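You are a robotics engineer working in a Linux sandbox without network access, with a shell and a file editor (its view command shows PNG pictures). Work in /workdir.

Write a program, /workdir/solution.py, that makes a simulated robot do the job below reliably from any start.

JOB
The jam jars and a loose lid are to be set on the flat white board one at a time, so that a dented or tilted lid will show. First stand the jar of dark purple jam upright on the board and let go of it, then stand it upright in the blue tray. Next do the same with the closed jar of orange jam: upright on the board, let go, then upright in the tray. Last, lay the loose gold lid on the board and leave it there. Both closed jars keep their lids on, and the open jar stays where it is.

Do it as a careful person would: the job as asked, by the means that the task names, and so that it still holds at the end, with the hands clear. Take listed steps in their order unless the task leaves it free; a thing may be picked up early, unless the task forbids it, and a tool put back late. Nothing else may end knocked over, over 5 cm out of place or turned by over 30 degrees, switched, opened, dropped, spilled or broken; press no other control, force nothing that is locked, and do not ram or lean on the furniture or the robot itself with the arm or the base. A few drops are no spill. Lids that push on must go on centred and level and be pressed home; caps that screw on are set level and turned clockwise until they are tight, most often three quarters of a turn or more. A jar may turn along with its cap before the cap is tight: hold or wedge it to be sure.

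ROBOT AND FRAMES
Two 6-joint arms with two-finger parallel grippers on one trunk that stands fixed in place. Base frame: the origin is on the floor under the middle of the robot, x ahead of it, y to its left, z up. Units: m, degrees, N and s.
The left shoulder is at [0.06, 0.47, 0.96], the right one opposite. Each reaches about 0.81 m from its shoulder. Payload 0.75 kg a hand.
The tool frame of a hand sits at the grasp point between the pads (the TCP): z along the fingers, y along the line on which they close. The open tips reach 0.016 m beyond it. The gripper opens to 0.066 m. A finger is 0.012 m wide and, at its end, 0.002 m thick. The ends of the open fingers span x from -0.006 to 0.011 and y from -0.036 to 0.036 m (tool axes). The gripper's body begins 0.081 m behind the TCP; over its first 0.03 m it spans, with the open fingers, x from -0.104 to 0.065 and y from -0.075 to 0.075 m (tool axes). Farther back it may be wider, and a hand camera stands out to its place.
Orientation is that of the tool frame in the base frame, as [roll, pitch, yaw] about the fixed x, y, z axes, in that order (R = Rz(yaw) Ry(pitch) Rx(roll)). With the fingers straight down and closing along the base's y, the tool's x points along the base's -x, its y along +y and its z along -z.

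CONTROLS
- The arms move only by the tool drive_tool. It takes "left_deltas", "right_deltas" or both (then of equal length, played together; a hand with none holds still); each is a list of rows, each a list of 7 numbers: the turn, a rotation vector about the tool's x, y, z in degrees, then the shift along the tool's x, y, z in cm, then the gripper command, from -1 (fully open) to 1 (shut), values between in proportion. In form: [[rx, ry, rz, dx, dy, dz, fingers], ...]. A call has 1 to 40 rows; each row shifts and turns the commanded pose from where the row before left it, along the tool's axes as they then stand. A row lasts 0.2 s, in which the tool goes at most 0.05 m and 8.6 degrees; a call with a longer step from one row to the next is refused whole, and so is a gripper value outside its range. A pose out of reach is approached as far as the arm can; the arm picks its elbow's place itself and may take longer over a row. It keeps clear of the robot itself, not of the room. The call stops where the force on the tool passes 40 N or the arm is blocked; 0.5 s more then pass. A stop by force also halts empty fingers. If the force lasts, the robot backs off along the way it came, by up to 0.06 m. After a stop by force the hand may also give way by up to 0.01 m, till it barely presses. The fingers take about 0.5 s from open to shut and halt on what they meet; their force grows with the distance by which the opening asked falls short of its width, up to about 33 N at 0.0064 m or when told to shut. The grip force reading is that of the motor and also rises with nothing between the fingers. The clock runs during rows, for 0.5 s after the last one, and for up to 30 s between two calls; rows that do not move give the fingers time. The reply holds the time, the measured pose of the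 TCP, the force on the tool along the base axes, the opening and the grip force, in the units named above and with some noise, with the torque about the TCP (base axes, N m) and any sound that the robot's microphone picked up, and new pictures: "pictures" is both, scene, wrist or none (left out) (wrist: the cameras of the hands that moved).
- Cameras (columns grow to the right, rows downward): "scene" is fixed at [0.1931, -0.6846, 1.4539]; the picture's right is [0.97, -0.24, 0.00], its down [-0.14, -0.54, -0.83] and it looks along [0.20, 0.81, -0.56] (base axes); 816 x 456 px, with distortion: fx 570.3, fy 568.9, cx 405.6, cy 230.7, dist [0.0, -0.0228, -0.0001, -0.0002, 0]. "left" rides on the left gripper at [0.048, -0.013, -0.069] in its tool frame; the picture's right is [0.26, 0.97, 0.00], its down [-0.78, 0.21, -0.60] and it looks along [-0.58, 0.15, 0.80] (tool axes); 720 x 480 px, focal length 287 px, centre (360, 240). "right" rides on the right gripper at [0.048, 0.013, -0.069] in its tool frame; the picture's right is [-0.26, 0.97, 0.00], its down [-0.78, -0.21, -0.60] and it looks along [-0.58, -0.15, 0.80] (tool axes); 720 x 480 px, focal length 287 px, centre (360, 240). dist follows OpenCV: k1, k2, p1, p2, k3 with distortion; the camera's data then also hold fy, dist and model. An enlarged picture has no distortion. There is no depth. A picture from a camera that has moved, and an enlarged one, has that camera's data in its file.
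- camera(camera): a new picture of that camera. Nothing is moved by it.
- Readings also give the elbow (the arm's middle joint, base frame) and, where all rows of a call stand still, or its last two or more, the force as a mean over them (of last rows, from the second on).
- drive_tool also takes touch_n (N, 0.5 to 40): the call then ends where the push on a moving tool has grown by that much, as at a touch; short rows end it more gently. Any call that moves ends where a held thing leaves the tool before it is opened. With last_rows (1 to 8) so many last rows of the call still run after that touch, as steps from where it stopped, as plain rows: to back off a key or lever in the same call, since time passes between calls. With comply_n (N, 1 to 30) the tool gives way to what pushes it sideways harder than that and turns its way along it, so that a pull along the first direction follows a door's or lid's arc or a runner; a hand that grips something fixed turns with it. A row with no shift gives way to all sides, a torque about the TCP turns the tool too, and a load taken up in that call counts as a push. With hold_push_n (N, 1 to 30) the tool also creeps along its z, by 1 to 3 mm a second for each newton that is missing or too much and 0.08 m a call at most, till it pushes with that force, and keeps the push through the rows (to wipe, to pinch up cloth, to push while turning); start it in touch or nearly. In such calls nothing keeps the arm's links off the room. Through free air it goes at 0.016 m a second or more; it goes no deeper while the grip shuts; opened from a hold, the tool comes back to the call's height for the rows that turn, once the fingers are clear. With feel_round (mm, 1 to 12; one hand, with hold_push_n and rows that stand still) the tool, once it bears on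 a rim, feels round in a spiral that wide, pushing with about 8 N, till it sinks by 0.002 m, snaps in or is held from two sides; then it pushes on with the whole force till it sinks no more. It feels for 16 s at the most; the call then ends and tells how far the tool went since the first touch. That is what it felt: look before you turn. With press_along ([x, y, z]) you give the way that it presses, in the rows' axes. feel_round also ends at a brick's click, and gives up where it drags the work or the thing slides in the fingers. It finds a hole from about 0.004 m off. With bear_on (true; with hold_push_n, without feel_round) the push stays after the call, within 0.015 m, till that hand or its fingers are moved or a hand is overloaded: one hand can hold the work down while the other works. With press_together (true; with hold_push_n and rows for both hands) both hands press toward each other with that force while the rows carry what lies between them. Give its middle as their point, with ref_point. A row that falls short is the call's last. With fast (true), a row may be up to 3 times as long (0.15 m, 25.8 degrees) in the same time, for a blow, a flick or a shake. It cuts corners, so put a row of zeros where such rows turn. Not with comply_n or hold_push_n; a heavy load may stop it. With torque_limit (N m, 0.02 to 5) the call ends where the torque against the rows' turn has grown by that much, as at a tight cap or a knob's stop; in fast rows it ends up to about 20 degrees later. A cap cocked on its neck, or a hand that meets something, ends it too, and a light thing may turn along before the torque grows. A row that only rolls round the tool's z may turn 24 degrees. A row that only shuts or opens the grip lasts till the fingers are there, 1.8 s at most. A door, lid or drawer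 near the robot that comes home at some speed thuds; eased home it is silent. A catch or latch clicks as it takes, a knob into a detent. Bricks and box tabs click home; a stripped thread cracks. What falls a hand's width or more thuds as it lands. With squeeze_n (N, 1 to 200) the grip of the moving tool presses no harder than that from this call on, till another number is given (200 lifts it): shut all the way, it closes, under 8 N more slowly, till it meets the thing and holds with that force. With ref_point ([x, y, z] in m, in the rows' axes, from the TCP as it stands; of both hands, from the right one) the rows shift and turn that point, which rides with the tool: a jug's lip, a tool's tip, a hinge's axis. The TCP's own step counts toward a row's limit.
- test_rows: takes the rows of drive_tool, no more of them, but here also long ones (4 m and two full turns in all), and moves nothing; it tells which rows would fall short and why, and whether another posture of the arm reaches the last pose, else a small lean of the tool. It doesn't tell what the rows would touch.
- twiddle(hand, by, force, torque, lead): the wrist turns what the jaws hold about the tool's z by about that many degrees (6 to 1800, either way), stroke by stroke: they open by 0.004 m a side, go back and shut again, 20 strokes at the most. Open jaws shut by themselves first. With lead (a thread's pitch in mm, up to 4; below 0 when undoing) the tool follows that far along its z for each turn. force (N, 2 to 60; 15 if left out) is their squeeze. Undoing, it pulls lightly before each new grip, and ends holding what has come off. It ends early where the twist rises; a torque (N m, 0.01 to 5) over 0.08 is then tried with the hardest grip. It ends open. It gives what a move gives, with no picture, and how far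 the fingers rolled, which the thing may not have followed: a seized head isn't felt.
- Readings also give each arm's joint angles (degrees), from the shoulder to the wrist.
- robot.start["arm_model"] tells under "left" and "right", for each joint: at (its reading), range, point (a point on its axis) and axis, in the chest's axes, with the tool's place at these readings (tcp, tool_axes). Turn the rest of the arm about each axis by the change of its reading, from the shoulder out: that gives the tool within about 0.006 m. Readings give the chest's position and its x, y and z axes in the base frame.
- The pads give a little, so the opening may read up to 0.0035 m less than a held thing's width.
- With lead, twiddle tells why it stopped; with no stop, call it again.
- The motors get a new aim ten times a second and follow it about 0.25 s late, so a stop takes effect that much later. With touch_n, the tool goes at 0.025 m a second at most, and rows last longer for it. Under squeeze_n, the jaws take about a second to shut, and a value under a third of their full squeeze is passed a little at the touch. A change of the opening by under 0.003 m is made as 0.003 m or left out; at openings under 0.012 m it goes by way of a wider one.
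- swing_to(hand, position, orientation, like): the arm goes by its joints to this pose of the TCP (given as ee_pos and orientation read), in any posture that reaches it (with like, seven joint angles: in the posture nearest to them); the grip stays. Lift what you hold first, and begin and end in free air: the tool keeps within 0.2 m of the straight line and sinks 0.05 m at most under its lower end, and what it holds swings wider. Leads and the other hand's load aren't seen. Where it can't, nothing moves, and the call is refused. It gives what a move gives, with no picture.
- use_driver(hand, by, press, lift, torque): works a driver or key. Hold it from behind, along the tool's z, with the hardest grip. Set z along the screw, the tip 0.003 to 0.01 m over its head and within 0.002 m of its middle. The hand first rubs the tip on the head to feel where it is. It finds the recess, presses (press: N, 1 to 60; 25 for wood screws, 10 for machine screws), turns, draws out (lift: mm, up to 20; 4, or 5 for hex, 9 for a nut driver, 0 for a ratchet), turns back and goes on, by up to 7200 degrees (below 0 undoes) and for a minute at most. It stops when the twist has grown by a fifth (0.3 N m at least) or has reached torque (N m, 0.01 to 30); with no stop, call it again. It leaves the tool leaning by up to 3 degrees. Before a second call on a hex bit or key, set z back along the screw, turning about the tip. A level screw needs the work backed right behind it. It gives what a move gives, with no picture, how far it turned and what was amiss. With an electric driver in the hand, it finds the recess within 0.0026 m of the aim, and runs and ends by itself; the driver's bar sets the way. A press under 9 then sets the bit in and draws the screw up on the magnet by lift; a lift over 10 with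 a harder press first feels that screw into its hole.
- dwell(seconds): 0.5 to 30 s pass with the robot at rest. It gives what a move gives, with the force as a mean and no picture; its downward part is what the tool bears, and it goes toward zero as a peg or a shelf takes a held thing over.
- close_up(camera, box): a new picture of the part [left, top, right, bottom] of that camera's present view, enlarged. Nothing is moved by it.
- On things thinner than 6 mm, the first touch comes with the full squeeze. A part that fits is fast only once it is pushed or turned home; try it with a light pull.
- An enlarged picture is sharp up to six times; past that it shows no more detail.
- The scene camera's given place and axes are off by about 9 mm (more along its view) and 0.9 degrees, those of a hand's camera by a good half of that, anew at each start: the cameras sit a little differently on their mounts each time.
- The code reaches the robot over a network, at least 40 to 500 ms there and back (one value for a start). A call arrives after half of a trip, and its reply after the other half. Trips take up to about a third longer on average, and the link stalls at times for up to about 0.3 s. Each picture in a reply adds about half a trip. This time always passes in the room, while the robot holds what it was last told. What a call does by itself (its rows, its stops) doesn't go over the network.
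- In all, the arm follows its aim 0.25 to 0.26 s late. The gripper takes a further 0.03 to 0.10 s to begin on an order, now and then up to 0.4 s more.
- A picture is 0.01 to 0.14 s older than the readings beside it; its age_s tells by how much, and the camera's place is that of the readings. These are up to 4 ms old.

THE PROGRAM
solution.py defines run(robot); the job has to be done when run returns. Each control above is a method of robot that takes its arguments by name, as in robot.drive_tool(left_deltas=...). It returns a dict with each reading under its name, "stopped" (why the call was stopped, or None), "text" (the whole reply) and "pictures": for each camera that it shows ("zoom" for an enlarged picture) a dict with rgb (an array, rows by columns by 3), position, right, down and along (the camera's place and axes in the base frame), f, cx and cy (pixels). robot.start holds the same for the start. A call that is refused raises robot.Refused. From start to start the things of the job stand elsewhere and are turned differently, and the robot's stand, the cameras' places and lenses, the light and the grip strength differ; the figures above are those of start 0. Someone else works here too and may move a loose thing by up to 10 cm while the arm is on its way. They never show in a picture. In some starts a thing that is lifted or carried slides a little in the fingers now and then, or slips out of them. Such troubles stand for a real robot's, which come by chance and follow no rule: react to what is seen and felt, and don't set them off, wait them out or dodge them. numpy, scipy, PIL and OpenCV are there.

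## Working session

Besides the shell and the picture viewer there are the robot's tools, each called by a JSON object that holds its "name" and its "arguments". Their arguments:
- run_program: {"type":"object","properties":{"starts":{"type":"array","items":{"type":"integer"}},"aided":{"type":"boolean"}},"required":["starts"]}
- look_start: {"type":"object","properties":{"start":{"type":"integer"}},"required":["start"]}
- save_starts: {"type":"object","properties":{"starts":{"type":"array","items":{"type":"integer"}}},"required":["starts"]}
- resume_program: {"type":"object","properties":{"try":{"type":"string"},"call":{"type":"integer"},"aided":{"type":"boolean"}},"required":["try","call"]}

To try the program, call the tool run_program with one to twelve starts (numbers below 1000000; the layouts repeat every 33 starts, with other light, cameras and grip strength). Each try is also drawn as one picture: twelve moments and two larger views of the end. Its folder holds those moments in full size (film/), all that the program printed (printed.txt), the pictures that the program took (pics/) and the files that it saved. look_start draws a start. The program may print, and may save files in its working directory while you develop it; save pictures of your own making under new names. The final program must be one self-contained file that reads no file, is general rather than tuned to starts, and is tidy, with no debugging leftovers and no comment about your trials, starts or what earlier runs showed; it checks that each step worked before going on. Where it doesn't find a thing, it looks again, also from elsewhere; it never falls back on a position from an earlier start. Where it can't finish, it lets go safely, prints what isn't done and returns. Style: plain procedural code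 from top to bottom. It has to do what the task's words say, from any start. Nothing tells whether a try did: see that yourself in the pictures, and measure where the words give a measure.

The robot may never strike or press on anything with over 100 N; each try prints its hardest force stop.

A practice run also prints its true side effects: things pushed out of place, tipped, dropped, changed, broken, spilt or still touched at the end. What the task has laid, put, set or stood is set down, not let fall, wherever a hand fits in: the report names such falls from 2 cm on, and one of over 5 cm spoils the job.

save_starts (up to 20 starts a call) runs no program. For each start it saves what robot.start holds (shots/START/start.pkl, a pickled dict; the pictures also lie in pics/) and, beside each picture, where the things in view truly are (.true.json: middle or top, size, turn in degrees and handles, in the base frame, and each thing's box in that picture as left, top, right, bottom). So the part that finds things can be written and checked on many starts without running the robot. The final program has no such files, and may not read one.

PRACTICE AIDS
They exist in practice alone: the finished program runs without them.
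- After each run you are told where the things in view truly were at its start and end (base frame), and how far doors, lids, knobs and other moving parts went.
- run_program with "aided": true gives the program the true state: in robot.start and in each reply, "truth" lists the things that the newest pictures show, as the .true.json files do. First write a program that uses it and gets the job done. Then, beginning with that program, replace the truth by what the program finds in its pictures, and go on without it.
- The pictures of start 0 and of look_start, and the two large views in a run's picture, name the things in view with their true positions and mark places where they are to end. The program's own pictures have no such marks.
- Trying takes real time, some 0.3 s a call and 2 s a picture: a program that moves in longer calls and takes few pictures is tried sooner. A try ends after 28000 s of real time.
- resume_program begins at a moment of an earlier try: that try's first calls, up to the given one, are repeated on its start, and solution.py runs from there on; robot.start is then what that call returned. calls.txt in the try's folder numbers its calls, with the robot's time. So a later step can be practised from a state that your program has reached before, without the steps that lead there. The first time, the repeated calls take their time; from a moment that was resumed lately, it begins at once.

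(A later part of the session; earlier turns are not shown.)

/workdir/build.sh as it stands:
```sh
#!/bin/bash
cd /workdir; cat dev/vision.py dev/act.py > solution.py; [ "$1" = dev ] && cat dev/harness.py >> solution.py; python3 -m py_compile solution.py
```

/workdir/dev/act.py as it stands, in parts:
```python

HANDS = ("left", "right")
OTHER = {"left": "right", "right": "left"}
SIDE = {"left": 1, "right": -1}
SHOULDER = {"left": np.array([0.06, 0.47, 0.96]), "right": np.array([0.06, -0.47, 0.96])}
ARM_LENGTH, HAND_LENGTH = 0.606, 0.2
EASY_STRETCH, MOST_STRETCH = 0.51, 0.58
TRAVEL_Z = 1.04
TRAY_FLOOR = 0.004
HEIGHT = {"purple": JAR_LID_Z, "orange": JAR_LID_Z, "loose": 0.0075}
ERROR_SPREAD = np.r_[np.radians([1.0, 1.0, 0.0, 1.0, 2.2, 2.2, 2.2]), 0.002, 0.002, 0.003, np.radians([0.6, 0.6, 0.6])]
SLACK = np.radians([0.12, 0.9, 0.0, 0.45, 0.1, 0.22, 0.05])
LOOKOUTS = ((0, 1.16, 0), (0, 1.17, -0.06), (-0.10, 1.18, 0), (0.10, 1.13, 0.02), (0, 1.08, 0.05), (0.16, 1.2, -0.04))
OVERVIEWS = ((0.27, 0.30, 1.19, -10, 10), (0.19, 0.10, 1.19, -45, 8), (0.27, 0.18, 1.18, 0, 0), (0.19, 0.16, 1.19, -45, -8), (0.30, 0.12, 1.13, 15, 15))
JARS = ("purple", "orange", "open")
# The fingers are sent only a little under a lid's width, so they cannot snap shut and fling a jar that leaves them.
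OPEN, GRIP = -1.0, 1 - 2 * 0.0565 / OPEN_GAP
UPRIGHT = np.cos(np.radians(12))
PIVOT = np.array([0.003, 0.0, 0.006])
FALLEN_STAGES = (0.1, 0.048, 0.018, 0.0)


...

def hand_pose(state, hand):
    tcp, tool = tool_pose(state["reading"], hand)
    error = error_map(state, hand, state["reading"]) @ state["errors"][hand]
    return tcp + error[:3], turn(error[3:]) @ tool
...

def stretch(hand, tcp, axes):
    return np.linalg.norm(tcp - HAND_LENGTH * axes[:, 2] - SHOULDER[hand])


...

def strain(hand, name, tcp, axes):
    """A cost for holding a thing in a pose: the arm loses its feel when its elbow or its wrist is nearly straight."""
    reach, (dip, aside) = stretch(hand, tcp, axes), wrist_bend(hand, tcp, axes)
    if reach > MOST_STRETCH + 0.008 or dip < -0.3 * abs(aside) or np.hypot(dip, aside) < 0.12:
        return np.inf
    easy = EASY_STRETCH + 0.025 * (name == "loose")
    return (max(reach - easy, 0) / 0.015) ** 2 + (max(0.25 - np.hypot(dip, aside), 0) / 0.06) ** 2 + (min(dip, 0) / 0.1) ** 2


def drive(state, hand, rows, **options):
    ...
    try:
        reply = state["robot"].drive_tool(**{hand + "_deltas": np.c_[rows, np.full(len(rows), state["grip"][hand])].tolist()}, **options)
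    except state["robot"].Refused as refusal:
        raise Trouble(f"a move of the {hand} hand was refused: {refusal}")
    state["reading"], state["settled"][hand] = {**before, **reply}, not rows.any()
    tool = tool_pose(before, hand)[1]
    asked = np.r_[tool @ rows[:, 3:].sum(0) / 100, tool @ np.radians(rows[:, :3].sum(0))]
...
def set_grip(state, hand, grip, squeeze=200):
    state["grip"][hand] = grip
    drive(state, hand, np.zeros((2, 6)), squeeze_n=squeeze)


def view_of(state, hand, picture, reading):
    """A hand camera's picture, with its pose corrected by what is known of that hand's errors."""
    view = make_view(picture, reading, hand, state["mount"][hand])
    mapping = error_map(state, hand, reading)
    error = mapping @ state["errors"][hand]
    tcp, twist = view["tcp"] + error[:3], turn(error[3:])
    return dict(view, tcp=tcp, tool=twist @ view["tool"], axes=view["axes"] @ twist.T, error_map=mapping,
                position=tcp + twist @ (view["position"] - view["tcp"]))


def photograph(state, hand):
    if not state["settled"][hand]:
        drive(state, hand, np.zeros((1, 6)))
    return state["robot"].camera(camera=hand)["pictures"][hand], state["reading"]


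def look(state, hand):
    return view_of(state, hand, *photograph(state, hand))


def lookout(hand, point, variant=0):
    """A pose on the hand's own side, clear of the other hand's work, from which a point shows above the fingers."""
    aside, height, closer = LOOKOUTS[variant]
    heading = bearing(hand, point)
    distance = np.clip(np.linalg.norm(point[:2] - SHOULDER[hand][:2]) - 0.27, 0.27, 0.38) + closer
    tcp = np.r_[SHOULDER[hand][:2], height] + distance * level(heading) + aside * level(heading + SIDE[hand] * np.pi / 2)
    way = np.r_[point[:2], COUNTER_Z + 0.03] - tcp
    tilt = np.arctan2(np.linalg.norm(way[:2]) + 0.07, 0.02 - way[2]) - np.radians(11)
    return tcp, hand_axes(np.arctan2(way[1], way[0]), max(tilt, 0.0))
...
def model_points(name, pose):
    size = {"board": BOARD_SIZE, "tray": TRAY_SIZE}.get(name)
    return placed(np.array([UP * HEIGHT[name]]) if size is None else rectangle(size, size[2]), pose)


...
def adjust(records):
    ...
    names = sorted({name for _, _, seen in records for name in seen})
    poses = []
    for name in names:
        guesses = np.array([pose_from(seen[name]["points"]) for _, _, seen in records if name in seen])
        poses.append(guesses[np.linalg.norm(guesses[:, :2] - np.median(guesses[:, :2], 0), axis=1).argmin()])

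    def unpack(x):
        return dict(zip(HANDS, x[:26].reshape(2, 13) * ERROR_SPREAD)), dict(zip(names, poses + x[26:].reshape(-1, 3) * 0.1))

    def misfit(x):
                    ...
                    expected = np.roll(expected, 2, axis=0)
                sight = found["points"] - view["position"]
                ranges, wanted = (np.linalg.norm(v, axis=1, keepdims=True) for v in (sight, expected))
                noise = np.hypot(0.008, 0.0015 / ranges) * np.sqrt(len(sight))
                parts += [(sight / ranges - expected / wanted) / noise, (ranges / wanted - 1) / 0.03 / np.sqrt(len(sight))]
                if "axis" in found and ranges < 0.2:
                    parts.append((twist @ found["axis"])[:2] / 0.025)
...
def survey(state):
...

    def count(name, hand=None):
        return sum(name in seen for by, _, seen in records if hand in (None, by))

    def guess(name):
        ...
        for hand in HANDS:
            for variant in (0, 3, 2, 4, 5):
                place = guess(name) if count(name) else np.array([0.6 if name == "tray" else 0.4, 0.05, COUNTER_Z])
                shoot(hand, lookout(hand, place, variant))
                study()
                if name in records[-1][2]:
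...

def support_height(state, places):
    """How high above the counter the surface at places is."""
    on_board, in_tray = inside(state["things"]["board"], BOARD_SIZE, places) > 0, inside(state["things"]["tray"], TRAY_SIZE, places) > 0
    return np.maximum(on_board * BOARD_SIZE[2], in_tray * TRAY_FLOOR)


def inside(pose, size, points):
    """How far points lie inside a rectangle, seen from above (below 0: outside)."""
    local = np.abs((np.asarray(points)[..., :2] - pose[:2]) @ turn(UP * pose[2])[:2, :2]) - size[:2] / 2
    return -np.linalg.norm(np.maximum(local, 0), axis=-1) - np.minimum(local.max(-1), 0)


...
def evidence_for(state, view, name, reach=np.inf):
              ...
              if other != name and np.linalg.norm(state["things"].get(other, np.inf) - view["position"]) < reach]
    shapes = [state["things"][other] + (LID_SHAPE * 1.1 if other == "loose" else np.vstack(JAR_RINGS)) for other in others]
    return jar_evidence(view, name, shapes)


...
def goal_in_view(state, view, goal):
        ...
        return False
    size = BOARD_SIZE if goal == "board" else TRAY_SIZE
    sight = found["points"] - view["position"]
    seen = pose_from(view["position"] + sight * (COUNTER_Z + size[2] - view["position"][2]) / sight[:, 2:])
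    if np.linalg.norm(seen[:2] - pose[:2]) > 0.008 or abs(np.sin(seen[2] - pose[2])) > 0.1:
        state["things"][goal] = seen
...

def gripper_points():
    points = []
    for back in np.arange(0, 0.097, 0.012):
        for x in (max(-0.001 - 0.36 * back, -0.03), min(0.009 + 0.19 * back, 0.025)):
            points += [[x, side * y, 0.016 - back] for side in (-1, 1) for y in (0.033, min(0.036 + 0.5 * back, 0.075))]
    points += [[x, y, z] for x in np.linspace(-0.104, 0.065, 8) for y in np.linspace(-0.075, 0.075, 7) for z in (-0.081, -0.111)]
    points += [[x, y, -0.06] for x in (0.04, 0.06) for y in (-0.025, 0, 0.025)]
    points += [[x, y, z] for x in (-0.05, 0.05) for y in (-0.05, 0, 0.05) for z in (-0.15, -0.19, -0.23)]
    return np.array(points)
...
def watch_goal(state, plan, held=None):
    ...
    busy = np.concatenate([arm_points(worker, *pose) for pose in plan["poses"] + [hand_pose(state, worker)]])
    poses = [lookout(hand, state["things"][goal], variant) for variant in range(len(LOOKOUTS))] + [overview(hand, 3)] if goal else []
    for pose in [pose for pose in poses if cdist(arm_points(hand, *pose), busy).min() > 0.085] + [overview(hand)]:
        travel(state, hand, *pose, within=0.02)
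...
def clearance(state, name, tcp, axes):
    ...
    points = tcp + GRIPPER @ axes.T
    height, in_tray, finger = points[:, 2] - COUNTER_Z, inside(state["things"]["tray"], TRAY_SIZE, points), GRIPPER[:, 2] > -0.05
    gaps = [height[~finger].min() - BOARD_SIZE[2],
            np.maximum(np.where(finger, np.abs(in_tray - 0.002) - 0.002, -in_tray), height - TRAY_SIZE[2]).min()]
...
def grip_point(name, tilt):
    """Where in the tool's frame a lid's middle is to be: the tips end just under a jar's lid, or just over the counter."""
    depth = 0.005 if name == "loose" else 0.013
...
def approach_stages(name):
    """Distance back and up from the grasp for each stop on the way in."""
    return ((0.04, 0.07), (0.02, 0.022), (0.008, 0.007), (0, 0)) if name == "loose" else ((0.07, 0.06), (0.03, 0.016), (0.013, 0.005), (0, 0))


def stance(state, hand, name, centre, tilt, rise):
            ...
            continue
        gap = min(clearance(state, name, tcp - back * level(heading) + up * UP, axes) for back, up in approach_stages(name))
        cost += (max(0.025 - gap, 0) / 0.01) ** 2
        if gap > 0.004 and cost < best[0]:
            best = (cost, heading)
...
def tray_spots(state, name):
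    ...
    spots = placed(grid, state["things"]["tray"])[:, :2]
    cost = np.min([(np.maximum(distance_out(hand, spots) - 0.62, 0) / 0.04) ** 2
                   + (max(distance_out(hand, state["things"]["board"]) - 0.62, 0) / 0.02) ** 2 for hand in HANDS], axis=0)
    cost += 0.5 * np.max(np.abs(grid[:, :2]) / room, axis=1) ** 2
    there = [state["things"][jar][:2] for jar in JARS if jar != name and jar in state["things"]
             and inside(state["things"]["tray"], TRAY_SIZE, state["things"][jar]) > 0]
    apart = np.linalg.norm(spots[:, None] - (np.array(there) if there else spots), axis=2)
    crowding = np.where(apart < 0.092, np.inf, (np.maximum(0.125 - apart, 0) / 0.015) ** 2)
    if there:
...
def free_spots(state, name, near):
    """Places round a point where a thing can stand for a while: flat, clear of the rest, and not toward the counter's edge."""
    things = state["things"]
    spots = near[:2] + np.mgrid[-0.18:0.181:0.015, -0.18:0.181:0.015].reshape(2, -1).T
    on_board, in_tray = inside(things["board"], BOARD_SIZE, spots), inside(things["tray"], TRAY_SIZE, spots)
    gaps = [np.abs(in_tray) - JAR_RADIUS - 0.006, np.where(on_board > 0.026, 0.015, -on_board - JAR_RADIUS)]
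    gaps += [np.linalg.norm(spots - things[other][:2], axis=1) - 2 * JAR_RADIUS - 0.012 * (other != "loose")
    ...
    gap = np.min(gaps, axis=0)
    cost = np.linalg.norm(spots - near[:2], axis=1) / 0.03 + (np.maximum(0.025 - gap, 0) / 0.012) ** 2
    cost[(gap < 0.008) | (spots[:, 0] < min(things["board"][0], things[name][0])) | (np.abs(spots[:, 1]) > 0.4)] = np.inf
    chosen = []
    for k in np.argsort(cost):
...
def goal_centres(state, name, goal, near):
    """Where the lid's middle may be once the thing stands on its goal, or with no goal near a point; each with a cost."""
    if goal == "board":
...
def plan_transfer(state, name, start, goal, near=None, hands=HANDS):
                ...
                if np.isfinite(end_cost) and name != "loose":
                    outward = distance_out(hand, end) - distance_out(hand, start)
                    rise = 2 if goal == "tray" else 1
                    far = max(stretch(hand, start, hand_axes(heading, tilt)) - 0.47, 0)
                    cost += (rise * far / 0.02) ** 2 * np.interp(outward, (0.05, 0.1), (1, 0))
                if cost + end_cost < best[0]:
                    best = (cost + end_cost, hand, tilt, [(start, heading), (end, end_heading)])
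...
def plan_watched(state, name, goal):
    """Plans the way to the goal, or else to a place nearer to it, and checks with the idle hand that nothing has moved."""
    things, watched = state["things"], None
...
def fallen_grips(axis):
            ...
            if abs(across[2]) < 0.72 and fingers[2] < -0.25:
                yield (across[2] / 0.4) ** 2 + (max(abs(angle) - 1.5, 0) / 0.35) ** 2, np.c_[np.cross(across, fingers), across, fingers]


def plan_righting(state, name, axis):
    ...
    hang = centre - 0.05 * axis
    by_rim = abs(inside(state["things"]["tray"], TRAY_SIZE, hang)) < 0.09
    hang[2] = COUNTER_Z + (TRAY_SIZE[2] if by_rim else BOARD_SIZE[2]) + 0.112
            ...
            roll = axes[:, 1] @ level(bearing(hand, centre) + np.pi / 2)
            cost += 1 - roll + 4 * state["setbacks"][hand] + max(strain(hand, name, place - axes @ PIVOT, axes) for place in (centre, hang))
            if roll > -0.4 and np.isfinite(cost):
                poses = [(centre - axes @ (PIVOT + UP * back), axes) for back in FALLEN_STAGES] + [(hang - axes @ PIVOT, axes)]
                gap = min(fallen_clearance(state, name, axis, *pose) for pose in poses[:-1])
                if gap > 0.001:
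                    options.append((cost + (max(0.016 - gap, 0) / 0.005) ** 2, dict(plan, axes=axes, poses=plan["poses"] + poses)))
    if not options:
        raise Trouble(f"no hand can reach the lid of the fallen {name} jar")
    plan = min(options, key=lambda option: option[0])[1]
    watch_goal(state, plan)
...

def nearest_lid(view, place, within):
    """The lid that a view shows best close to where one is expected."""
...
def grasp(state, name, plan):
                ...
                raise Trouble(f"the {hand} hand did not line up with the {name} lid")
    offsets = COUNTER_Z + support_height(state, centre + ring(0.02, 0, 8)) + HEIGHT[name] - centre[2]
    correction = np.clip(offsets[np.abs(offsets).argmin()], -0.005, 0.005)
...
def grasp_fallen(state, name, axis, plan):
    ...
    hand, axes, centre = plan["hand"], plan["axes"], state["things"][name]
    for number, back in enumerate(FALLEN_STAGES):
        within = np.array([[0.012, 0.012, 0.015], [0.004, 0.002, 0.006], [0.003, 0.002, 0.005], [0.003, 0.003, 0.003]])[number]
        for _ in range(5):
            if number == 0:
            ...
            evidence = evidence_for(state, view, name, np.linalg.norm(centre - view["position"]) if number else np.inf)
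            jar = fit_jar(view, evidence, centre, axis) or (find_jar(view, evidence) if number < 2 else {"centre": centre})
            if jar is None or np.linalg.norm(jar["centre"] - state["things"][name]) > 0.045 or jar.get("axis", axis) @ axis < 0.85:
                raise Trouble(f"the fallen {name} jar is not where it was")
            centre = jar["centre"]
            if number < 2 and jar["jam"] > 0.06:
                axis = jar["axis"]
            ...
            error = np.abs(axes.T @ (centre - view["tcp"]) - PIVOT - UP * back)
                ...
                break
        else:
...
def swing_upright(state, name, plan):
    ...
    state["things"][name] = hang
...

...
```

```bash
cd /workdir && PYTHONPATH=dev python3 - <<'E'
from ed import edit
edit('dev/vision.py',[
('''import cv2
import numpy as np
''','''"""Stands the purple and then the orange jar on the board and in the tray, and lays the loose lid on the board.

Everything is found with the two hand cameras. The jars are wider than the jaws, so they are held by their lids.
One hand works while the other watches the goal. Lengths are in metres and angles in radians, in the base frame.
"""
import cv2
import numpy as np
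'''),
('''COUNTER_Z = 0.839
LID_RADIUS''','''# Sizes of the things and of the fingers. A jar or the loose lid is placed by the middle of its lid.
COUNTER_Z = 0.839
LID_RADIUS'''),
('''UP = np.array([0.0, 0.0, 1.0])


def turn(vector):''','''UP = np.array([0.0, 0.0, 1.0])


# ---- Pictures ----

def turn(vector):'''),
('''NEAR = 0.135
''','''NEAR = 0.135  # a lid within this range of a camera is about to be between the fingers
'''),
('''def make_view(picture, reading, hand, mount):
''','''def make_view(picture, reading, hand, mount):
    """A picture, white-balanced on its pale surfaces, with the poses of its camera and hand."""
'''),
('''    sample = rgb[: rgb.shape[0] // 2 : 3, ::3].reshape(-1, 3)
    pale = sample[(sample.max(1) < 250) & (sample.min(1) > 0.5 * sample.max(1))]
    if len(pale) < 50:
        pale = sample
''','''    pixels = rgb[: rgb.shape[0] // 2 : 3, ::3].reshape(-1, 3)
    pale = pixels[(pixels.max(1) < 250) & (pixels.min(1) > 0.5 * pixels.max(1))]
    if len(pale) < 50:
        pale = pixels
'''),
('''def on_level(view, pixels, z):
''','''def on_level(view, pixels, z):
    """Where the rays through pixels meet a level plane."""
'''),
('''"""How much each pixel looks like a gold lid, from 0 to 1. The top of a near lid may mirror grey, and is filled in."""''',
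 '''"""How much each pixel looks like a gold lid, from 0 to 1. A near lid's top may mirror grey, and is filled in."""'''),
('''def ring(radius, z, count=40):''','''# ---- Finding things in a picture ----

def in_work_area(place):
    return 0.2 < place[0] < 0.85 and abs(place[1]) < 0.5


def ring(radius, z, count=40):'''),
('''    return best and best[1]


def in_work_area(place):
    return 0.2 < place[0] < 0.85 and abs(place[1]) < 0.5
''','''    return best and best[1]
'''),
('''JAR_PARTS = ((-0.0071, 0.027, -0.007, 0.027, LID_TOP), (-0.007, 0.0294, 0.007, 0.0294, GOLD), (0.007, 0.026, 0.016, 0.026, GLASS),
             (0.016, 0.025, 0.024, 0.031, JAM), (0.024, 0.031, 0.04, 0.0345, JAM), (0.04, 0.036, 0.088, 0.036, GLASS),
''','''JAR_PARTS = ((-0.0071, 0.027, -0.007, 0.027, LID_TOP), (-0.007, 0.0294, 0.007, 0.0294, GOLD),
             (0.007, 0.026, 0.016, 0.026, GLASS), (0.016, 0.025, 0.024, 0.031, JAM),
             (0.024, 0.031, 0.04, 0.0345, JAM), (0.04, 0.036, 0.088, 0.036, GLASS),
'''),
('''        found.append(np.c_[score + 0.3 * (distance < NEAR), np.full(len(score), distance), pixels[:, 0], centres][score > 0.5])
''','''        guesses = np.c_[score + 0.3 * (distance < NEAR), np.full(len(score), distance), pixels[:, 0], centres]
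        found.append(guesses[score > 0.5])
'''),
('''def filled(view, points):
''','''def filled(view, points):
    """The pixels that a convex shape covers."""
'''),
('''"""Fits a jar that stands, leans or lies: its lid's middle and its axis, or None if the view does not bear it out."""''',
 '''"""Fits a jar that stands, leans or lies: its lid's middle and axis, or None if the view does not bear it out."""'''),
('''        x = minimize(misfit, x, method="Nelder-Mead", options={"initial_simplex": x + size * np.eye(6, 5), "maxfev": 180}).x
''','''        simplex = x + size * np.eye(6, 5)
        x = minimize(misfit, x, method="Nelder-Mead", options={"initial_simplex": simplex, "maxfev": 180}).x
'''),
('''    sides = [np.sum((sign * inward[:, k] > TRAY_SIZE[k] / 2 - 0.035) & (np.abs(inward[:, 1 - k]) < TRAY_SIZE[1 - k] / 2 - 0.03))
             for k in (0, 1) for sign in (-1, 1)]
''','''    half = TRAY_SIZE / 2
    sides = [np.sum((sign * inward[:, k] > half[k] - 0.035) & (np.abs(inward[:, 1 - k]) < half[1 - k] - 0.03))
             for k in (0, 1) for sign in (-1, 1)]
'''),
('''    things = cv2.dilate(cv2.morphologyEx(things, cv2.MORPH_OPEN, np.ones((13, 13), np.uint8)), np.ones((5, 5), np.uint8))
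''','''    things = cv2.morphologyEx(things, cv2.MORPH_OPEN, np.ones((13, 13), np.uint8))
    things = cv2.dilate(things, np.ones((5, 5), np.uint8))
'''),
('''def board_candidates(view, shade, pale, grain, middle, half_width):
    """Poses at which a top view of the counter best shows the four edges of the board round a plain inside."""
    cell = 0.0015
    size = int(2 * (half_width + 0.09) / cell)
''','''def board_candidates(view, shade, pale, grain):
    """Poses at which a top view of the counter within reach best shows the board's four edges round a plain inside."""
    middle, width, cell = (0.42, 0.05), 0.68, 0.0015
    size = int(width / cell)
'''),
('''        top, shown = (cv2.warpPerspective(image, to_picture, (size, size), flags=cv2.WARP_INVERSE_MAP | cv2.INTER_LINEAR)
                      for image in (shade, pale))
''','''        flags = cv2.WARP_INVERSE_MAP | cv2.INTER_LINEAR
        top, shown = (cv2.warpPerspective(image, to_picture, (size, size), flags=flags) for image in (shade, pale))
'''),
('''            return np.r_[(np.where(at_bottom, np.hypot(bottom, 0.7), top) * used).ravel(), x[3:] * [0.7, 0.2, 0.2] / slack]

        fit = least_squares(misfit, pose, x_scale=[1e-3, 1e-3, 0.01, 1e-3, 0.01, 0.01], loss="cauchy", f_scale=0.7, max_nfev=25)
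''','''            off_edge = np.where(at_bottom, np.hypot(bottom, 0.7), top) * used
            return np.r_[off_edge.ravel(), x[3:] * [0.7, 0.2, 0.2] / slack]

        fit = least_squares(misfit, pose, x_scale=POSE_SCALE, loss="cauchy", f_scale=0.7, max_nfev=25)
'''),
('''            fit = least_squares(misfit, pose, x_scale=[1e-3, 1e-3, 0.01, 1e-3, 0.01, 0.01], loss="cauchy",
                                f_scale=softness, max_nfev=25)
''','''            fit = least_squares(misfit, pose, x_scale=POSE_SCALE, loss="cauchy", f_scale=softness, max_nfev=25)
'''),
('''TRAY_SHAPE = np.r_[rectangle(TRAY_SIZE, TRAY_SIZE[2], 0.012), rectangle(TRAY_SIZE - 0.008, 0.0, 0.012)]
''','''TRAY_SHAPE = np.r_[rectangle(TRAY_SIZE, TRAY_SIZE[2], 0.012), rectangle(TRAY_SIZE - 0.008, 0.0, 0.012)]
POSE_SCALE = (0.001, 0.001, 0.01, 0.001, 0.01, 0.01)
'''),
('''def find_board(view, slack, middle=(0.42, 0.05), half_width=0.25):
    """Pose of the white board, looked for round a place."""
    images = shade_and_cover(view)
    fits = [fit_board(view, *images, pose, slack) for pose in board_candidates(view, *images, middle, half_width)]
''','''def find_board(view, slack):
    """Pose of the white board; slack says how far (m) the counter may lie off where the view expects it."""
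    images = shade_and_cover(view)
    fits = [fit_board(view, *images, pose, slack) for pose in board_candidates(view, *images)]
'''),
('''        place = least_squares(misfit, on_level(view, contour.mean(0), COUNTER_Z + 0.045)[:2], x_scale=1e-3, max_nfev=20).x
''','''        place = on_level(view, contour.mean(0), COUNTER_Z + 0.045)[:2]
        place = least_squares(misfit, place, x_scale=1e-3, max_nfev=20).x
'''),
('''        if in_work_area(place) and share > 0.4 and cv2.contourArea(corners) < 1.25 * whole and (not best or share > best[0]):
            best = (share, np.r_[place, COUNTER_Z + JAR_LID_Z])
    return best and best[1]
''','''        if in_work_area(place) and share > best[0] and cv2.contourArea(corners) < 1.25 * whole:
            best = (share, np.r_[place, COUNTER_Z + JAR_LID_Z])
    return best[1]
'''),
('''    best = None
    for contour, _ in blob''','''    best = (0.4, None)
    for contour, _ in blob'''),
('''    return {"centre": x[:3], "axis": max(axis, twin, key=lambda a: a[2]), "fit": good / shown.sum(), "seen": good / 72}
''','''    return {"centre": x[:3], "axis": axis if axis[2] > twin[2] else twin, "fit": good / shown.sum(), "seen": good / 72}
'''),
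])
edit('dev/act.py',[
('''

HANDS = ("left", "right")
''','''

# ---- Moving the arms ----

HANDS = ("left", "right")
'''),
('''TRAVEL_Z = 1.04
TRAY_FLOOR = 0.004
HEIGHT = {"purple": JAR_LID_Z, "orange": JAR_LID_Z, "loose": 0.0075}
ERROR_SPREAD = np.r_[np.radians([1.0, 1.0, 0.0, 1.0, 2.2, 2.2, 2.2]), 0.002, 0.002, 0.003, np.radians([0.6, 0.6, 0.6])]
SLACK = np.radians([0.12, 0.9, 0.0, 0.45, 0.1, 0.22, 0.05])
LOOKOUTS = ((0, 1.16, 0), (0, 1.17, -0.06), (-0.10, 1.18, 0), (0.10, 1.13, 0.02), (0, 1.08, 0.05), (0.16, 1.2, -0.04))
OVERVIEWS = ((0.27, 0.30, 1.19, -10, 10), (0.19, 0.10, 1.19, -45, 8), (0.27, 0.18, 1.18, 0, 0), (0.19, 0.16, 1.19, -45, -8), (0.30, 0.12, 1.13, 15, 15))
JARS = ("purple", "orange", "open")
# The fingers are sent only a little under a lid's width, so they cannot snap shut and fling a jar that leaves them.
OPEN, GRIP = -1.0, 1 - 2 * 0.0565 / OPEN_GAP
UPRIGHT = np.cos(np.radians(12))
PIVOT = np.array([0.003, 0.0, 0.006])
FALLEN_STAGES = (0.1, 0.048, 0.018, 0.0)
''','''TRAVEL_Z = 1.04
# The likely size of an arm's errors: its seven joints' offsets, a shift, and a twist of the hand.
ERROR_SPREAD = np.r_[np.radians([1.0, 1.0, 0.0, 1.0, 2.2, 2.2, 2.2]), 0.002, 0.002, 0.003, np.radians([0.6, 0.6, 0.6])]
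# How far friction lets each joint trail its command.
SLACK = np.radians([0.12, 0.9, 0.0, 0.45, 0.1, 0.22, 0.05])
# The fingers are sent only a little under a lid's width, so they cannot snap shut on a jar that leaves them.
OPEN, GRIP = -1.0, 1 - 2 * 0.0565 / OPEN_GAP
'''),
('''def hand_pose(state, hand):
''','''def hand_pose(state, hand):
    """The hand's place and axes, corrected by what is known of its arm's errors."""
'''),
('''def stretch(hand, tcp, axes):
''','''def stretch(hand, tcp, axes):
    """The distance from the shoulder to the wrist in a pose."""
'''),
('''    if reach > MOST_STRETCH + 0.008 or dip < -0.3 * abs(aside) or np.hypot(dip, aside) < 0.12:
        return np.inf
    easy = EASY_STRETCH + 0.025 * (name == "loose")
    return (max(reach - easy, 0) / 0.015) ** 2 + (max(0.25 - np.hypot(dip, aside), 0) / 0.06) ** 2 + (min(dip, 0) / 0.1) ** 2
''','''    bend, easy = np.hypot(dip, aside), EASY_STRETCH + 0.025 * (name == "loose")
    if reach > MOST_STRETCH + 0.008 or dip < -0.3 * abs(aside) or bend < 0.12:
        return np.inf
    return penalty(reach - easy, 0.015) + penalty(0.25 - bend, 0.06) + penalty(-dip, 0.1)
'''),
('''def strain(hand, name, tcp, axes):''','''def penalty(excess, unit):
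    """A cost that grows with the square of an excess, and is nil without one."""
    return (np.maximum(excess, 0) / unit) ** 2


def strain(hand, name, tcp, axes):'''),
('''    try:
        reply = state["robot"].drive_tool(**{hand + "_deltas": np.c_[rows, np.full(len(rows), state["grip"][hand])].tolist()}, **options)
    except state["robot"].Refused as refusal:
        raise Trouble(f"a move of the {hand} hand was refused: {refusal}")
''','''    options[hand + "_deltas"] = np.c_[rows, np.full(len(rows), state["grip"][hand])].tolist()
    try:
        reply = state["robot"].drive_tool(**options)
    except state["robot"].Refused as refusal:
        raise Trouble(f"a move of the {hand} hand was refused: {refusal}")
'''),
('''    drive(state, hand, np.zeros((2, 6)), squeeze_n=squeeze)


''','''    drive(state, hand, np.zeros((2, 6)), squeeze_n=squeeze)


def holding(state, hand):
    return state["grip"][hand] == GRIP and 0.0578 < state["reading"][hand + "_finger_gap"] < 0.064


def park(state):
    for hand in sorted(HANDS, key=lambda hand: -hand_pose(state, hand)[0][2]):
        travel(state, hand, *overview(hand), within=0.03)


# ---- Looking over the counter ----

JARS = ("purple", "orange", "open")
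HEIGHT = {"purple": JAR_LID_Z, "orange": JAR_LID_Z, "loose": 0.0075}
SIZE = {"board": BOARD_SIZE, "tray": TRAY_SIZE}
TRAY_FLOOR = 0.004
UPRIGHT = np.cos(np.radians(12))
# Poses for looking at a point: a step aside, the height, and a step toward it.
LOOKOUTS = ((0, 1.16, 0), (0, 1.17, -0.06), (-0.10, 1.18, 0), (0.10, 1.13, 0.02), (0, 1.08, 0.05), (0.16, 1.2, -0.04))
# Poses for looking down on the counter with the left hand: x, y, z, and heading and tilt in degrees.
OVERVIEWS = ((0.27, 0.30, 1.19, -10, 10), (0.19, 0.10, 1.19, -45, 8), (0.27, 0.18, 1.18, 0, 0),
             (0.19, 0.16, 1.19, -45, -8), (0.30, 0.12, 1.13, 15, 15))
# Points across the counter that a camera is turned to, one after another, while a thing has not been seen.
SWEEP = ((0.6, 0.05), (0.4, 0.05), (0.5, 0.2), (0.5, -0.1), (0.35, 0.0))


'''),
('''def holding(state, hand):
    return state["grip"][hand] == GRIP and 0.0578 < state["reading"][hand + "_finger_gap"] < 0.064


def lid_in_hand''','''def lid_in_hand'''),
('''def park(state):
    for hand in sorted(HANDS, key=lambda hand: -hand_pose(state, hand)[0][2]):
        travel(state, hand, *overview(hand), within=0.03)


def run(robot):''','''def run(robot):'''),
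('''    return state["robot"].camera(camera=hand)["pictures"][hand], state["reading"]
''','''    try:
        return state["robot"].camera(camera=hand)["pictures"][hand], state["reading"]
    except state["robot"].Refused as refusal:
        raise Trouble(f"the {hand} camera gave no picture: {refusal}")
'''),
('''    tcp = np.r_[SHOULDER[hand][:2], height] + distance * level(heading) + aside * level(heading + SIDE[hand] * np.pi / 2)
''','''    tcp = np.r_[SHOULDER[hand][:2], height] + distance * level(heading)
    tcp += aside * level(heading + SIDE[hand] * np.pi / 2)
'''),
('''    size = {"board": BOARD_SIZE, "tray": TRAY_SIZE}.get(name)
    return placed(np.array([UP * HEIGHT[name]]) if size is None else rectangle(size, size[2]), pose)
''','''    return placed(rectangle(SIZE[name], SIZE[name][2]) if name in SIZE else np.array([UP * HEIGHT[name]]), pose)
'''),
('''        return dict(zip(HANDS, x[:26].reshape(2, 13) * ERROR_SPREAD)), dict(zip(names, poses + x[26:].reshape(-1, 3) * 0.1))
''','''        errors, places = x[:26].reshape(2, 13) * ERROR_SPREAD, poses + x[26:].reshape(-1, 3) * 0.1
        return dict(zip(HANDS, errors)), dict(zip(names, places))
'''),
('''                parts += [(sight / ranges - expected / wanted) / noise, (ranges / wanted - 1) / 0.03 / np.sqrt(len(sight))]
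''','''                parts.append((sight / ranges - expected / wanted) / noise)
                parts.append((ranges / wanted - 1) / 0.03 / np.sqrt(len(sight)))
'''),
('''            for variant in (0, 3, 2, 4, 5):
                place = guess(name) if count(name) else np.array([0.6 if name == "tray" else 0.4, 0.05, COUNTER_Z])
                shoot(hand, lookout(hand, place, variant))
''','''            for variant, point in zip((0, 3, 2, 4, 5), SWEEP):
                shoot(hand, lookout(hand, guess(name) if count(name) else np.array(point), variant))
'''),
('''    def count(name, hand=None):
        return sum(name in seen for by, _, seen in records if hand in (None, by))
''','''    def count(name):
        return sum(name in seen for _, _, seen in records)
'''),
('''def support_height(state, places):
    """How high above the counter the surface at places is."""
    on_board, in_tray = inside(state["things"]["board"], BOARD_SIZE, places) > 0, inside(state["things"]["tray"], TRAY_SIZE, places) > 0
    return np.maximum(on_board * BOARD_SIZE[2], in_tray * TRAY_FLOOR)


def inside(pose, size, points):
    """How far points lie inside a rectangle, seen from above (below 0: outside)."""
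    local = np.abs((np.asarray(points)[..., :2] - pose[:2]) @ turn(UP * pose[2])[:2, :2]) - size[:2] / 2
    return -np.linalg.norm(np.maximum(local, 0), axis=-1) - np.minimum(local.max(-1), 0)
''','''def inside(state, goal, points):
    """How far points lie inside the board or the tray, seen from above (below 0: outside)."""
    pose = state["things"][goal]
    local = np.abs((np.asarray(points)[..., :2] - pose[:2]) @ turn(UP * pose[2])[:2, :2]) - SIZE[goal][:2] / 2
    return -np.linalg.norm(np.maximum(local, 0), axis=-1) - np.minimum(local.max(-1), 0)


def support_height(state, places):
    """How high above the counter the surface at places is."""
    on_board, in_tray = inside(state, "board", places) > 0, inside(state, "tray", places) > 0
    return np.maximum(on_board * BOARD_SIZE[2], in_tray * TRAY_FLOOR)
'''),
('''    shapes = [state["things"][other] + (LID_SHAPE * 1.1 if other == "loose" else np.vstack(JAR_RINGS)) for other in others]
    return jar_evidence(view, name, shapes)
''','''    shapes = [LID_SHAPE * 1.1 if other == "loose" else np.vstack(JAR_RINGS) for other in others]
    return jar_evidence(view, name, [state["things"][other] + shape for other, shape in zip(others, shapes)])
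'''),
('''    size = BOARD_SIZE if goal == "board" else TRAY_SIZE
    sight = found["points"] - view["position"]
    seen = pose_from(view["position"] + sight * (COUNTER_Z + size[2] - view["position"][2]) / sight[:, 2:])
''','''    sight = found["points"] - view["position"]
    seen = pose_from(view["position"] + sight * (COUNTER_Z + SIZE[goal][2] - view["position"][2]) / sight[:, 2:])
'''),
('''def gripper_points():
    points = []
''','''# ---- Planning ----

# Where in the tool's frame a fallen jar's lid is held, and the distances at which the hand stops on its way in.
PIVOT = np.array([0.003, 0.0, 0.006])
FALLEN_STAGES = (0.1, 0.048, 0.018, 0.0)


def gripper_points():
    """Points on the open fingers, the gripper's body, its camera and the wrist, in the tool's frame."""
    points = []
'''),
('''    points += [[x, y, z] for x in np.linspace(-0.104, 0.065, 8) for y in np.linspace(-0.075, 0.075, 7) for z in (-0.081, -0.111)]
''','''    points += [[x, y, z] for x in np.linspace(-0.104, 0.065, 8) for y in np.linspace(-0.075, 0.075, 7)
               for z in (-0.081, -0.111)]
'''),
('''    poses = [lookout(hand, state["things"][goal], variant) for variant in range(len(LOOKOUTS))] + [overview(hand, 3)] if goal else []
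''','''    poses = []
    if goal:
        poses = [lookout(hand, state["things"][goal], variant) for variant in range(len(LOOKOUTS))]
        poses.append(overview(hand, 3))
'''),
('''    height, in_tray, finger = points[:, 2] - COUNTER_Z, inside(state["things"]["tray"], TRAY_SIZE, points), GRIPPER[:, 2] > -0.05
''','''    height, in_tray, finger = points[:, 2] - COUNTER_Z, inside(state, "tray", points), GRIPPER[:, 2] > -0.05
'''),
('''"""Where in the tool's frame a lid's middle is to be: the tips end just under a jar's lid, or just over the counter."""''',
 '''"""Where in the tool's frame a lid's middle is to be: the tips end just under a jar's lid, or over the counter."""'''),
('''    return ((0.04, 0.07), (0.02, 0.022), (0.008, 0.007), (0, 0)) if name == "loose" else ((0.07, 0.06), (0.03, 0.016), (0.013, 0.005), (0, 0))
''','''    if name == "loose":
        return (0.04, 0.07), (0.02, 0.022), (0.008, 0.007), (0, 0)
    return (0.07, 0.06), (0.03, 0.016), (0.013, 0.005), (0, 0)
'''),
('''        gap = min(clearance(state, name, tcp - back * level(heading) + up * UP, axes) for back, up in approach_stages(name))
        cost += (max(0.025 - gap, 0) / 0.01) ** 2
''','''        way_in = [tcp - back * level(heading) + up * UP for back, up in approach_stages(name)]
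        gap = min(clearance(state, name, place, axes) for place in way_in)
        cost += penalty(0.025 - gap, 0.01)
'''),
('''    cost = np.min([(np.maximum(distance_out(hand, spots) - 0.62, 0) / 0.04) ** 2
                   + (max(distance_out(hand, state["things"]["board"]) - 0.62, 0) / 0.02) ** 2 for hand in HANDS], axis=0)
''','''    cost = np.min([penalty(distance_out(hand, spots) - 0.62, 0.04)
                   + penalty(distance_out(hand, state["things"]["board"]) - 0.62, 0.02) for hand in HANDS], axis=0)
'''),
('''             and inside(state["things"]["tray"], TRAY_SIZE, state["things"][jar]) > 0]''','''             and inside(state, "tray", state["things"][jar]) > 0]'''),
('''np.inf, (np.maximum(0.125 - apart, 0) / 0.015) ** 2)''','''np.inf, penalty(0.125 - apart, 0.015))'''),
('''"""Places round a point where a thing can stand for a while: flat, clear of the rest, and not toward the counter's edge."""''',
 '''"""Places round a point where a thing can stand for a while: flat, clear, and not toward the counter's edge."""'''),
('''    on_board, in_tray = inside(things["board"], BOARD_SIZE, spots), inside(things["tray"], TRAY_SIZE, spots)
''','''    on_board, in_tray = inside(state, "board", spots), inside(state, "tray", spots)
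'''),
('''/ 0.03 + (np.maximum(0.025 - gap, 0) / 0.012) ** 2
    cost[(gap < 0.008) | (spots[:, 0] < min(things["board"][0], things[name][0])) | (np.abs(spots[:, 1]) > 0.4)] = np.inf
''','''/ 0.03 + penalty(0.025 - gap, 0.012)
    toward_edge = (spots[:, 0] < min(things["board"][0], things[name][0])) | (np.abs(spots[:, 1]) > 0.4)
    cost[(gap < 0.008) | toward_edge] = np.inf
'''),
('''"""Where the lid's middle may be once the thing stands on its goal, or with no goal near a point; each with a cost."""''',
 '''"""Where the lid's middle may be once the thing stands on its goal (with none: near a point), and the costs."""'''),
('''                    outward = distance_out(hand, end) - distance_out(hand, start)
                    rise = 2 if goal == "tray" else 1
                    far = max(stretch(hand, start, hand_axes(heading, tilt)) - 0.47, 0)
                    cost += (rise * far / 0.02) ** 2 * np.interp(outward, (0.05, 0.1), (1, 0))
''','''                    # A far arm lifts a jar well only while it also moves outward.
                    outward = distance_out(hand, end) - distance_out(hand, start)
                    far = stretch(hand, start, hand_axes(heading, tilt)) - 0.47
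                    cost += penalty(far, 0.01 if goal == "tray" else 0.02) * np.interp(outward, (0.05, 0.1), (1, 0))
'''),
('''"""Plans the way to the goal, or else to a place nearer to it, and checks with the idle hand that nothing has moved."""''',
 '''"""Plans the way to the goal, or else to a place nearer to it; the idle hand checks that nothing has moved."""'''),
('''                yield (across[2] / 0.4) ** 2 + (max(abs(angle) - 1.5, 0) / 0.35) ** 2, np.c_[np.cross(across, fingers), across, fingers]
''','''                cost = (across[2] / 0.4) ** 2 + penalty(abs(angle) - 1.5, 0.35)
                yield cost, np.c_[np.cross(across, fingers), across, fingers]
'''),
('''abs(inside(state["things"]["tray"], TRAY_SIZE, hang))''','''abs(inside(state, "tray", hang))'''),
('''            cost += 1 - roll + 4 * state["setbacks"][hand] + max(strain(hand, name, place - axes @ PIVOT, axes) for place in (centre, hang))
            if roll > -0.4 and np.isfinite(cost):
                poses = [(centre - axes @ (PIVOT + UP * back), axes) for back in FALLEN_STAGES] + [(hang - axes @ PIVOT, axes)]
                gap = min(fallen_clearance(state, name, axis, *pose) for pose in poses[:-1])
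                if gap > 0.001:
                    options.append((cost + (max(0.016 - gap, 0) / 0.005) ** 2, dict(plan, axes=axes, poses=plan["poses"] + poses)))
''','''            cost += 1 - roll + 4 * state["setbacks"][hand]
            cost += max(strain(hand, name, place - axes @ PIVOT, axes) for place in (centre, hang))
            if roll > -0.4 and np.isfinite(cost):
                way_in = [(centre - axes @ (PIVOT + UP * back), axes) for back in FALLEN_STAGES]
                gap = min(fallen_clearance(state, name, axis, *pose) for pose in way_in)
                if gap > 0.001:
                    poses = plan["poses"] + way_in + [(hang - axes @ PIVOT, axes)]
                    options.append((cost + penalty(0.016 - gap, 0.005), dict(plan, axes=axes, poses=poses)))
'''),
('''def nearest_lid(view, place, within):''','''# ---- Taking hold ----

def nearest_lid(view, place, within):'''),
('''    offsets = COUNTER_Z + support_height(state, centre + ring(0.02, 0, 8))''','''    # The lid's height is known, so what it seems to be off by is an error of the arm.
    offsets = COUNTER_Z + support_height(state, centre + ring(0.02, 0, 8))'''),
('''    for number, back in enumerate(FALLEN_STAGES):
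        within = np.array([[0.012, 0.012, 0.015], [0.004, 0.002, 0.006], [0.003, 0.002, 0.005], [0.003, 0.003, 0.003]])[number]
''','''    tolerances = np.array([[12, 12, 15], [4, 2, 6], [3, 2, 5], [3, 3, 3]]) / 1000
    for number, (back, within) in enumerate(zip(FALLEN_STAGES, tolerances)):
'''),
('''            jar = fit_jar(view, evidence, centre, axis) or (find_jar(view, evidence) if number < 2 else {"centre": centre})
            if jar is None or np.linalg.norm(jar["centre"] - state["things"][name]) > 0.045 or jar.get("axis", axis) @ axis < 0.85:
''','''            jar = fit_jar(view, evidence, centre, axis)
            if jar is None:
                jar = find_jar(view, evidence) if number < 2 else {"centre": centre, "axis": axis}
            if not jar or np.linalg.norm(jar["centre"] - state["things"][name]) > 0.045 or jar["axis"] @ axis < 0.85:
'''),
('''            if np.all(error < within) and abs(view["tool"][:, 1] @ axes[:, 2]) + abs(view["tool"][:, 1] @ axes[:, 0]) < 0.08:
''','''            if np.all(error < within) and np.abs(view["tool"][:, 1] @ axes[:, ::2]).sum() < 0.08:
'''),
('''    for place, axes in ((state["things"][name] + 0.025 * UP, plan["axes"]), (hang, plan["axes"]), (hang, hand_axes(plan["heading"], plan["tilt"]))):
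''','''    taken, levelled = plan["axes"], hand_axes(plan["heading"], plan["tilt"])
    for place, axes in ((state["things"][name] + 0.025 * UP, taken), (hang, taken), (hang, levelled)):
'''),
('''def lid_in_hand(state, hand, name, tilt):''','''# ---- Carrying and setting down ----

def lid_in_hand(state, hand, name, tilt):'''),
('''abs(inside(state["things"]["tray"], TRAY_SIZE, drifted))''','''abs(inside(state, "tray", drifted))'''),
('''    """Which points of a track to stop at, none over an edge; and how high each must be for the stretch that follows it."""
    on_board, in_tray = inside(state["things"]["board"], BOARD_SIZE, track), inside(state["things"]["tray"], TRAY_SIZE, track)
''','''    """Which points of a track to stop at, none over an edge; and how high each must be for the leg that follows it."""
    on_board, in_tray = inside(state, "board", track), inside(state, "tray", track)
'''),
('''    """The length of a track over edges, where a dropped jar would topple; toppling toward the counter's front counts most."""
    on_board, ahead = (inside(state["things"]["board"], BOARD_SIZE, track + [shift, 0, 0]) for shift in (0, 0.001))
''','''    """The length of a track over edges, where a dropped jar would topple; toward the counter's front counts most."""
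    on_board, ahead = inside(state, "board", track), inside(state, "board", track + [0.001, 0, 0])
'''),
('''np.abs(inside(state["things"]["tray"], TRAY_SIZE, track))''','''np.abs(inside(state, "tray", track))'''),
('''            places[:, 2] = COUNTER_Z + HEIGHT[name] + np.maximum(heights, least)[np.searchsorted(stops, range(len(places)))]
            places = np.stack([np.interp(range(len(places)), stops, places[stops, k]) for k in range(3)], axis=1)
            headings = [bearing(hand, place) + swerve for place, swerve in zip(places, np.interp(shares[:, 0], (0, 1), swerves))]
''','''            places[stops, 2] = COUNTER_Z + HEIGHT[name] + np.maximum(heights, least)
            places = np.stack([np.interp(range(len(places)), stops, places[stops, k]) for k in range(3)], axis=1)
            headings = [bearing(hand, place) for place in places] + np.interp(shares[:, 0], (0, 1), swerves)
'''),
('''10 * abs(bulge) + (max(0.03 - gap, 0) / 0.012) ** 2
            cost += min(max(strain(hand, name, *pose) for pose in poses), 40) / 4 + 60 * (name != "loose") * exposure(state, places)
''','''10 * abs(bulge) + penalty(0.03 - gap, 0.012)
            cost += min(max(strain(hand, name, *pose) for pose in poses), 40) / 4
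            cost += 0 if name == "loose" else 60 * exposure(state, places)
'''),
('''        cost, end, end_heading = best_end(state, hand, name, goal_centres(state, name, goal, plan["near"]), plan["tilt"])
''','''        centres = goal_centres(state, name, goal, plan["near"])
        cost, end, end_heading = best_end(state, hand, name, centres, plan["tilt"])
'''),
('''"""Lowers the held thing in small steps until it is borne, and takes the push off. Gives the height left over tcp."""''',
 '''"""Lowers the held thing in small steps till it is borne, and takes the push off. Gives the height left over tcp."""'''),
('''    floor, size, margin = (BOARD_SIZE[2], BOARD_SIZE, 0.03) if goal == "board" else (TRAY_FLOOR, TRAY_SIZE, JAR_RADIUS)
''','''    floor, margin = (BOARD_SIZE[2], 0.03) if goal == "board" else (TRAY_FLOOR, JAR_RADIUS)
'''),
('''inside(state["things"][goal], size, lid["centre"])''','''inside(state, goal, lid["centre"])'''),
('''def let_go(state, hand):
''','''def let_go(state, hand):
    """Opens the fingers and takes the hand clear of what it held."""
'''),
('''def transfer(state, name, goal):
    """Stands a thing on its goal and lets go of it. A jar that has fallen is first stood up; a failed step is tried again."""
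''','''# ---- The job ----

STEPS = (("purple", "board"), ("purple", "tray"), ("orange", "board"), ("orange", "tray"), ("loose", "board"))
END_PLACES = (("purple", "tray"), ("orange", "tray"), ("loose", "board"))


def transfer(state, name, goal):
    """Stands a thing on its goal and lets go of it. A fallen jar is first stood up; a failed step is tried again."""
'''),
('''    upright = search(state, name)[2] > 0.8
    return upright and inside(state["things"][goal], BOARD_SIZE if goal == "board" else TRAY_SIZE, state["things"][name]) > 0.015
''','''    return search(state, name)[2] > 0.8 and inside(state, goal, state["things"][name]) > 0.015
'''),
('''             "grip": dict.fromkeys(HANDS, OPEN), "settled": dict.fromkeys(HANDS, False), "mount": dict.fromkeys(HANDS, np.zeros(3)),
             "errors": dict.fromkeys(HANDS, np.zeros(13)), "slack": dict.fromkeys(HANDS, np.zeros(7))}
    steps = [("purple", "board"), ("purple", "tray"), ("orange", "board"), ("orange", "tray"), ("loose", "board")]
''','''             "grip": dict.fromkeys(HANDS, OPEN), "settled": dict.fromkeys(HANDS, False)}
    for key, size in (("mount", 3), ("errors", 13), ("slack", 7)):
        state[key] = {hand: np.zeros(size) for hand in HANDS}
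    to_do = list(STEPS)
'''),
('''            while steps:
                transfer(state, *steps[0])
                steps.pop(0)
            park(state)
            steps = [step for step in dict(purple="tray", orange="tray", loose="board").items() if not in_place(state, *step)]
            if not steps:
                break
    except (Trouble, robot.Refused) as trouble:
        print(f"Stopped: {trouble}")
    print(f"Not done: {steps}" if steps else "Done.")
    try:
        park(state)
    except (Trouble, robot.Refused) as trouble:
''','''            while to_do:
                transfer(state, *to_do[0])
                to_do.pop(0)
            to_do = list(END_PLACES)
            park(state)
            for step in END_PLACES:
                if in_place(state, *step):
                    to_do.remove(step)
            if not to_do:
                break
    except Trouble as trouble:
        print(f"Stopped: {trouble}")
    for name, goal in to_do:
        print(f"Not done: the {name} {'lid' if name == 'loose' else 'jar'} to the {goal}")
    if not to_do:
        print("Done.")
    try:
        park(state)
    except Trouble as trouble:
'''),
])
s=open('dev/mock.py').read()
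s=s.replace("g['inside'](W['tray'],g['TRAY_SIZE'],Q)","g['inside']({'things':W},'tray',Q)").replace("g['inside'](W['board'],g['BOARD_SIZE'],P)","g['inside']({'things':W},'board',P)").replace("g['inside'](W[o],g[o.upper()+'_SIZE'],p)","g['inside']({'things':W},o,p)")
open('dev/mock.py','w').write(s)
E
./build.sh; awk 'length>120{print FNR": "$0}' solution.py; grep -n 'inside(' solution.py | grep -v 'inside(state, ' ; grep -n "max(.*, 0) /" solution.py; python3 -m pyflakes solution.py 2>&1 | head -5; wc -l solution.py
```

```text
python3.13: No module named pyflakes
1625 solution.py
```

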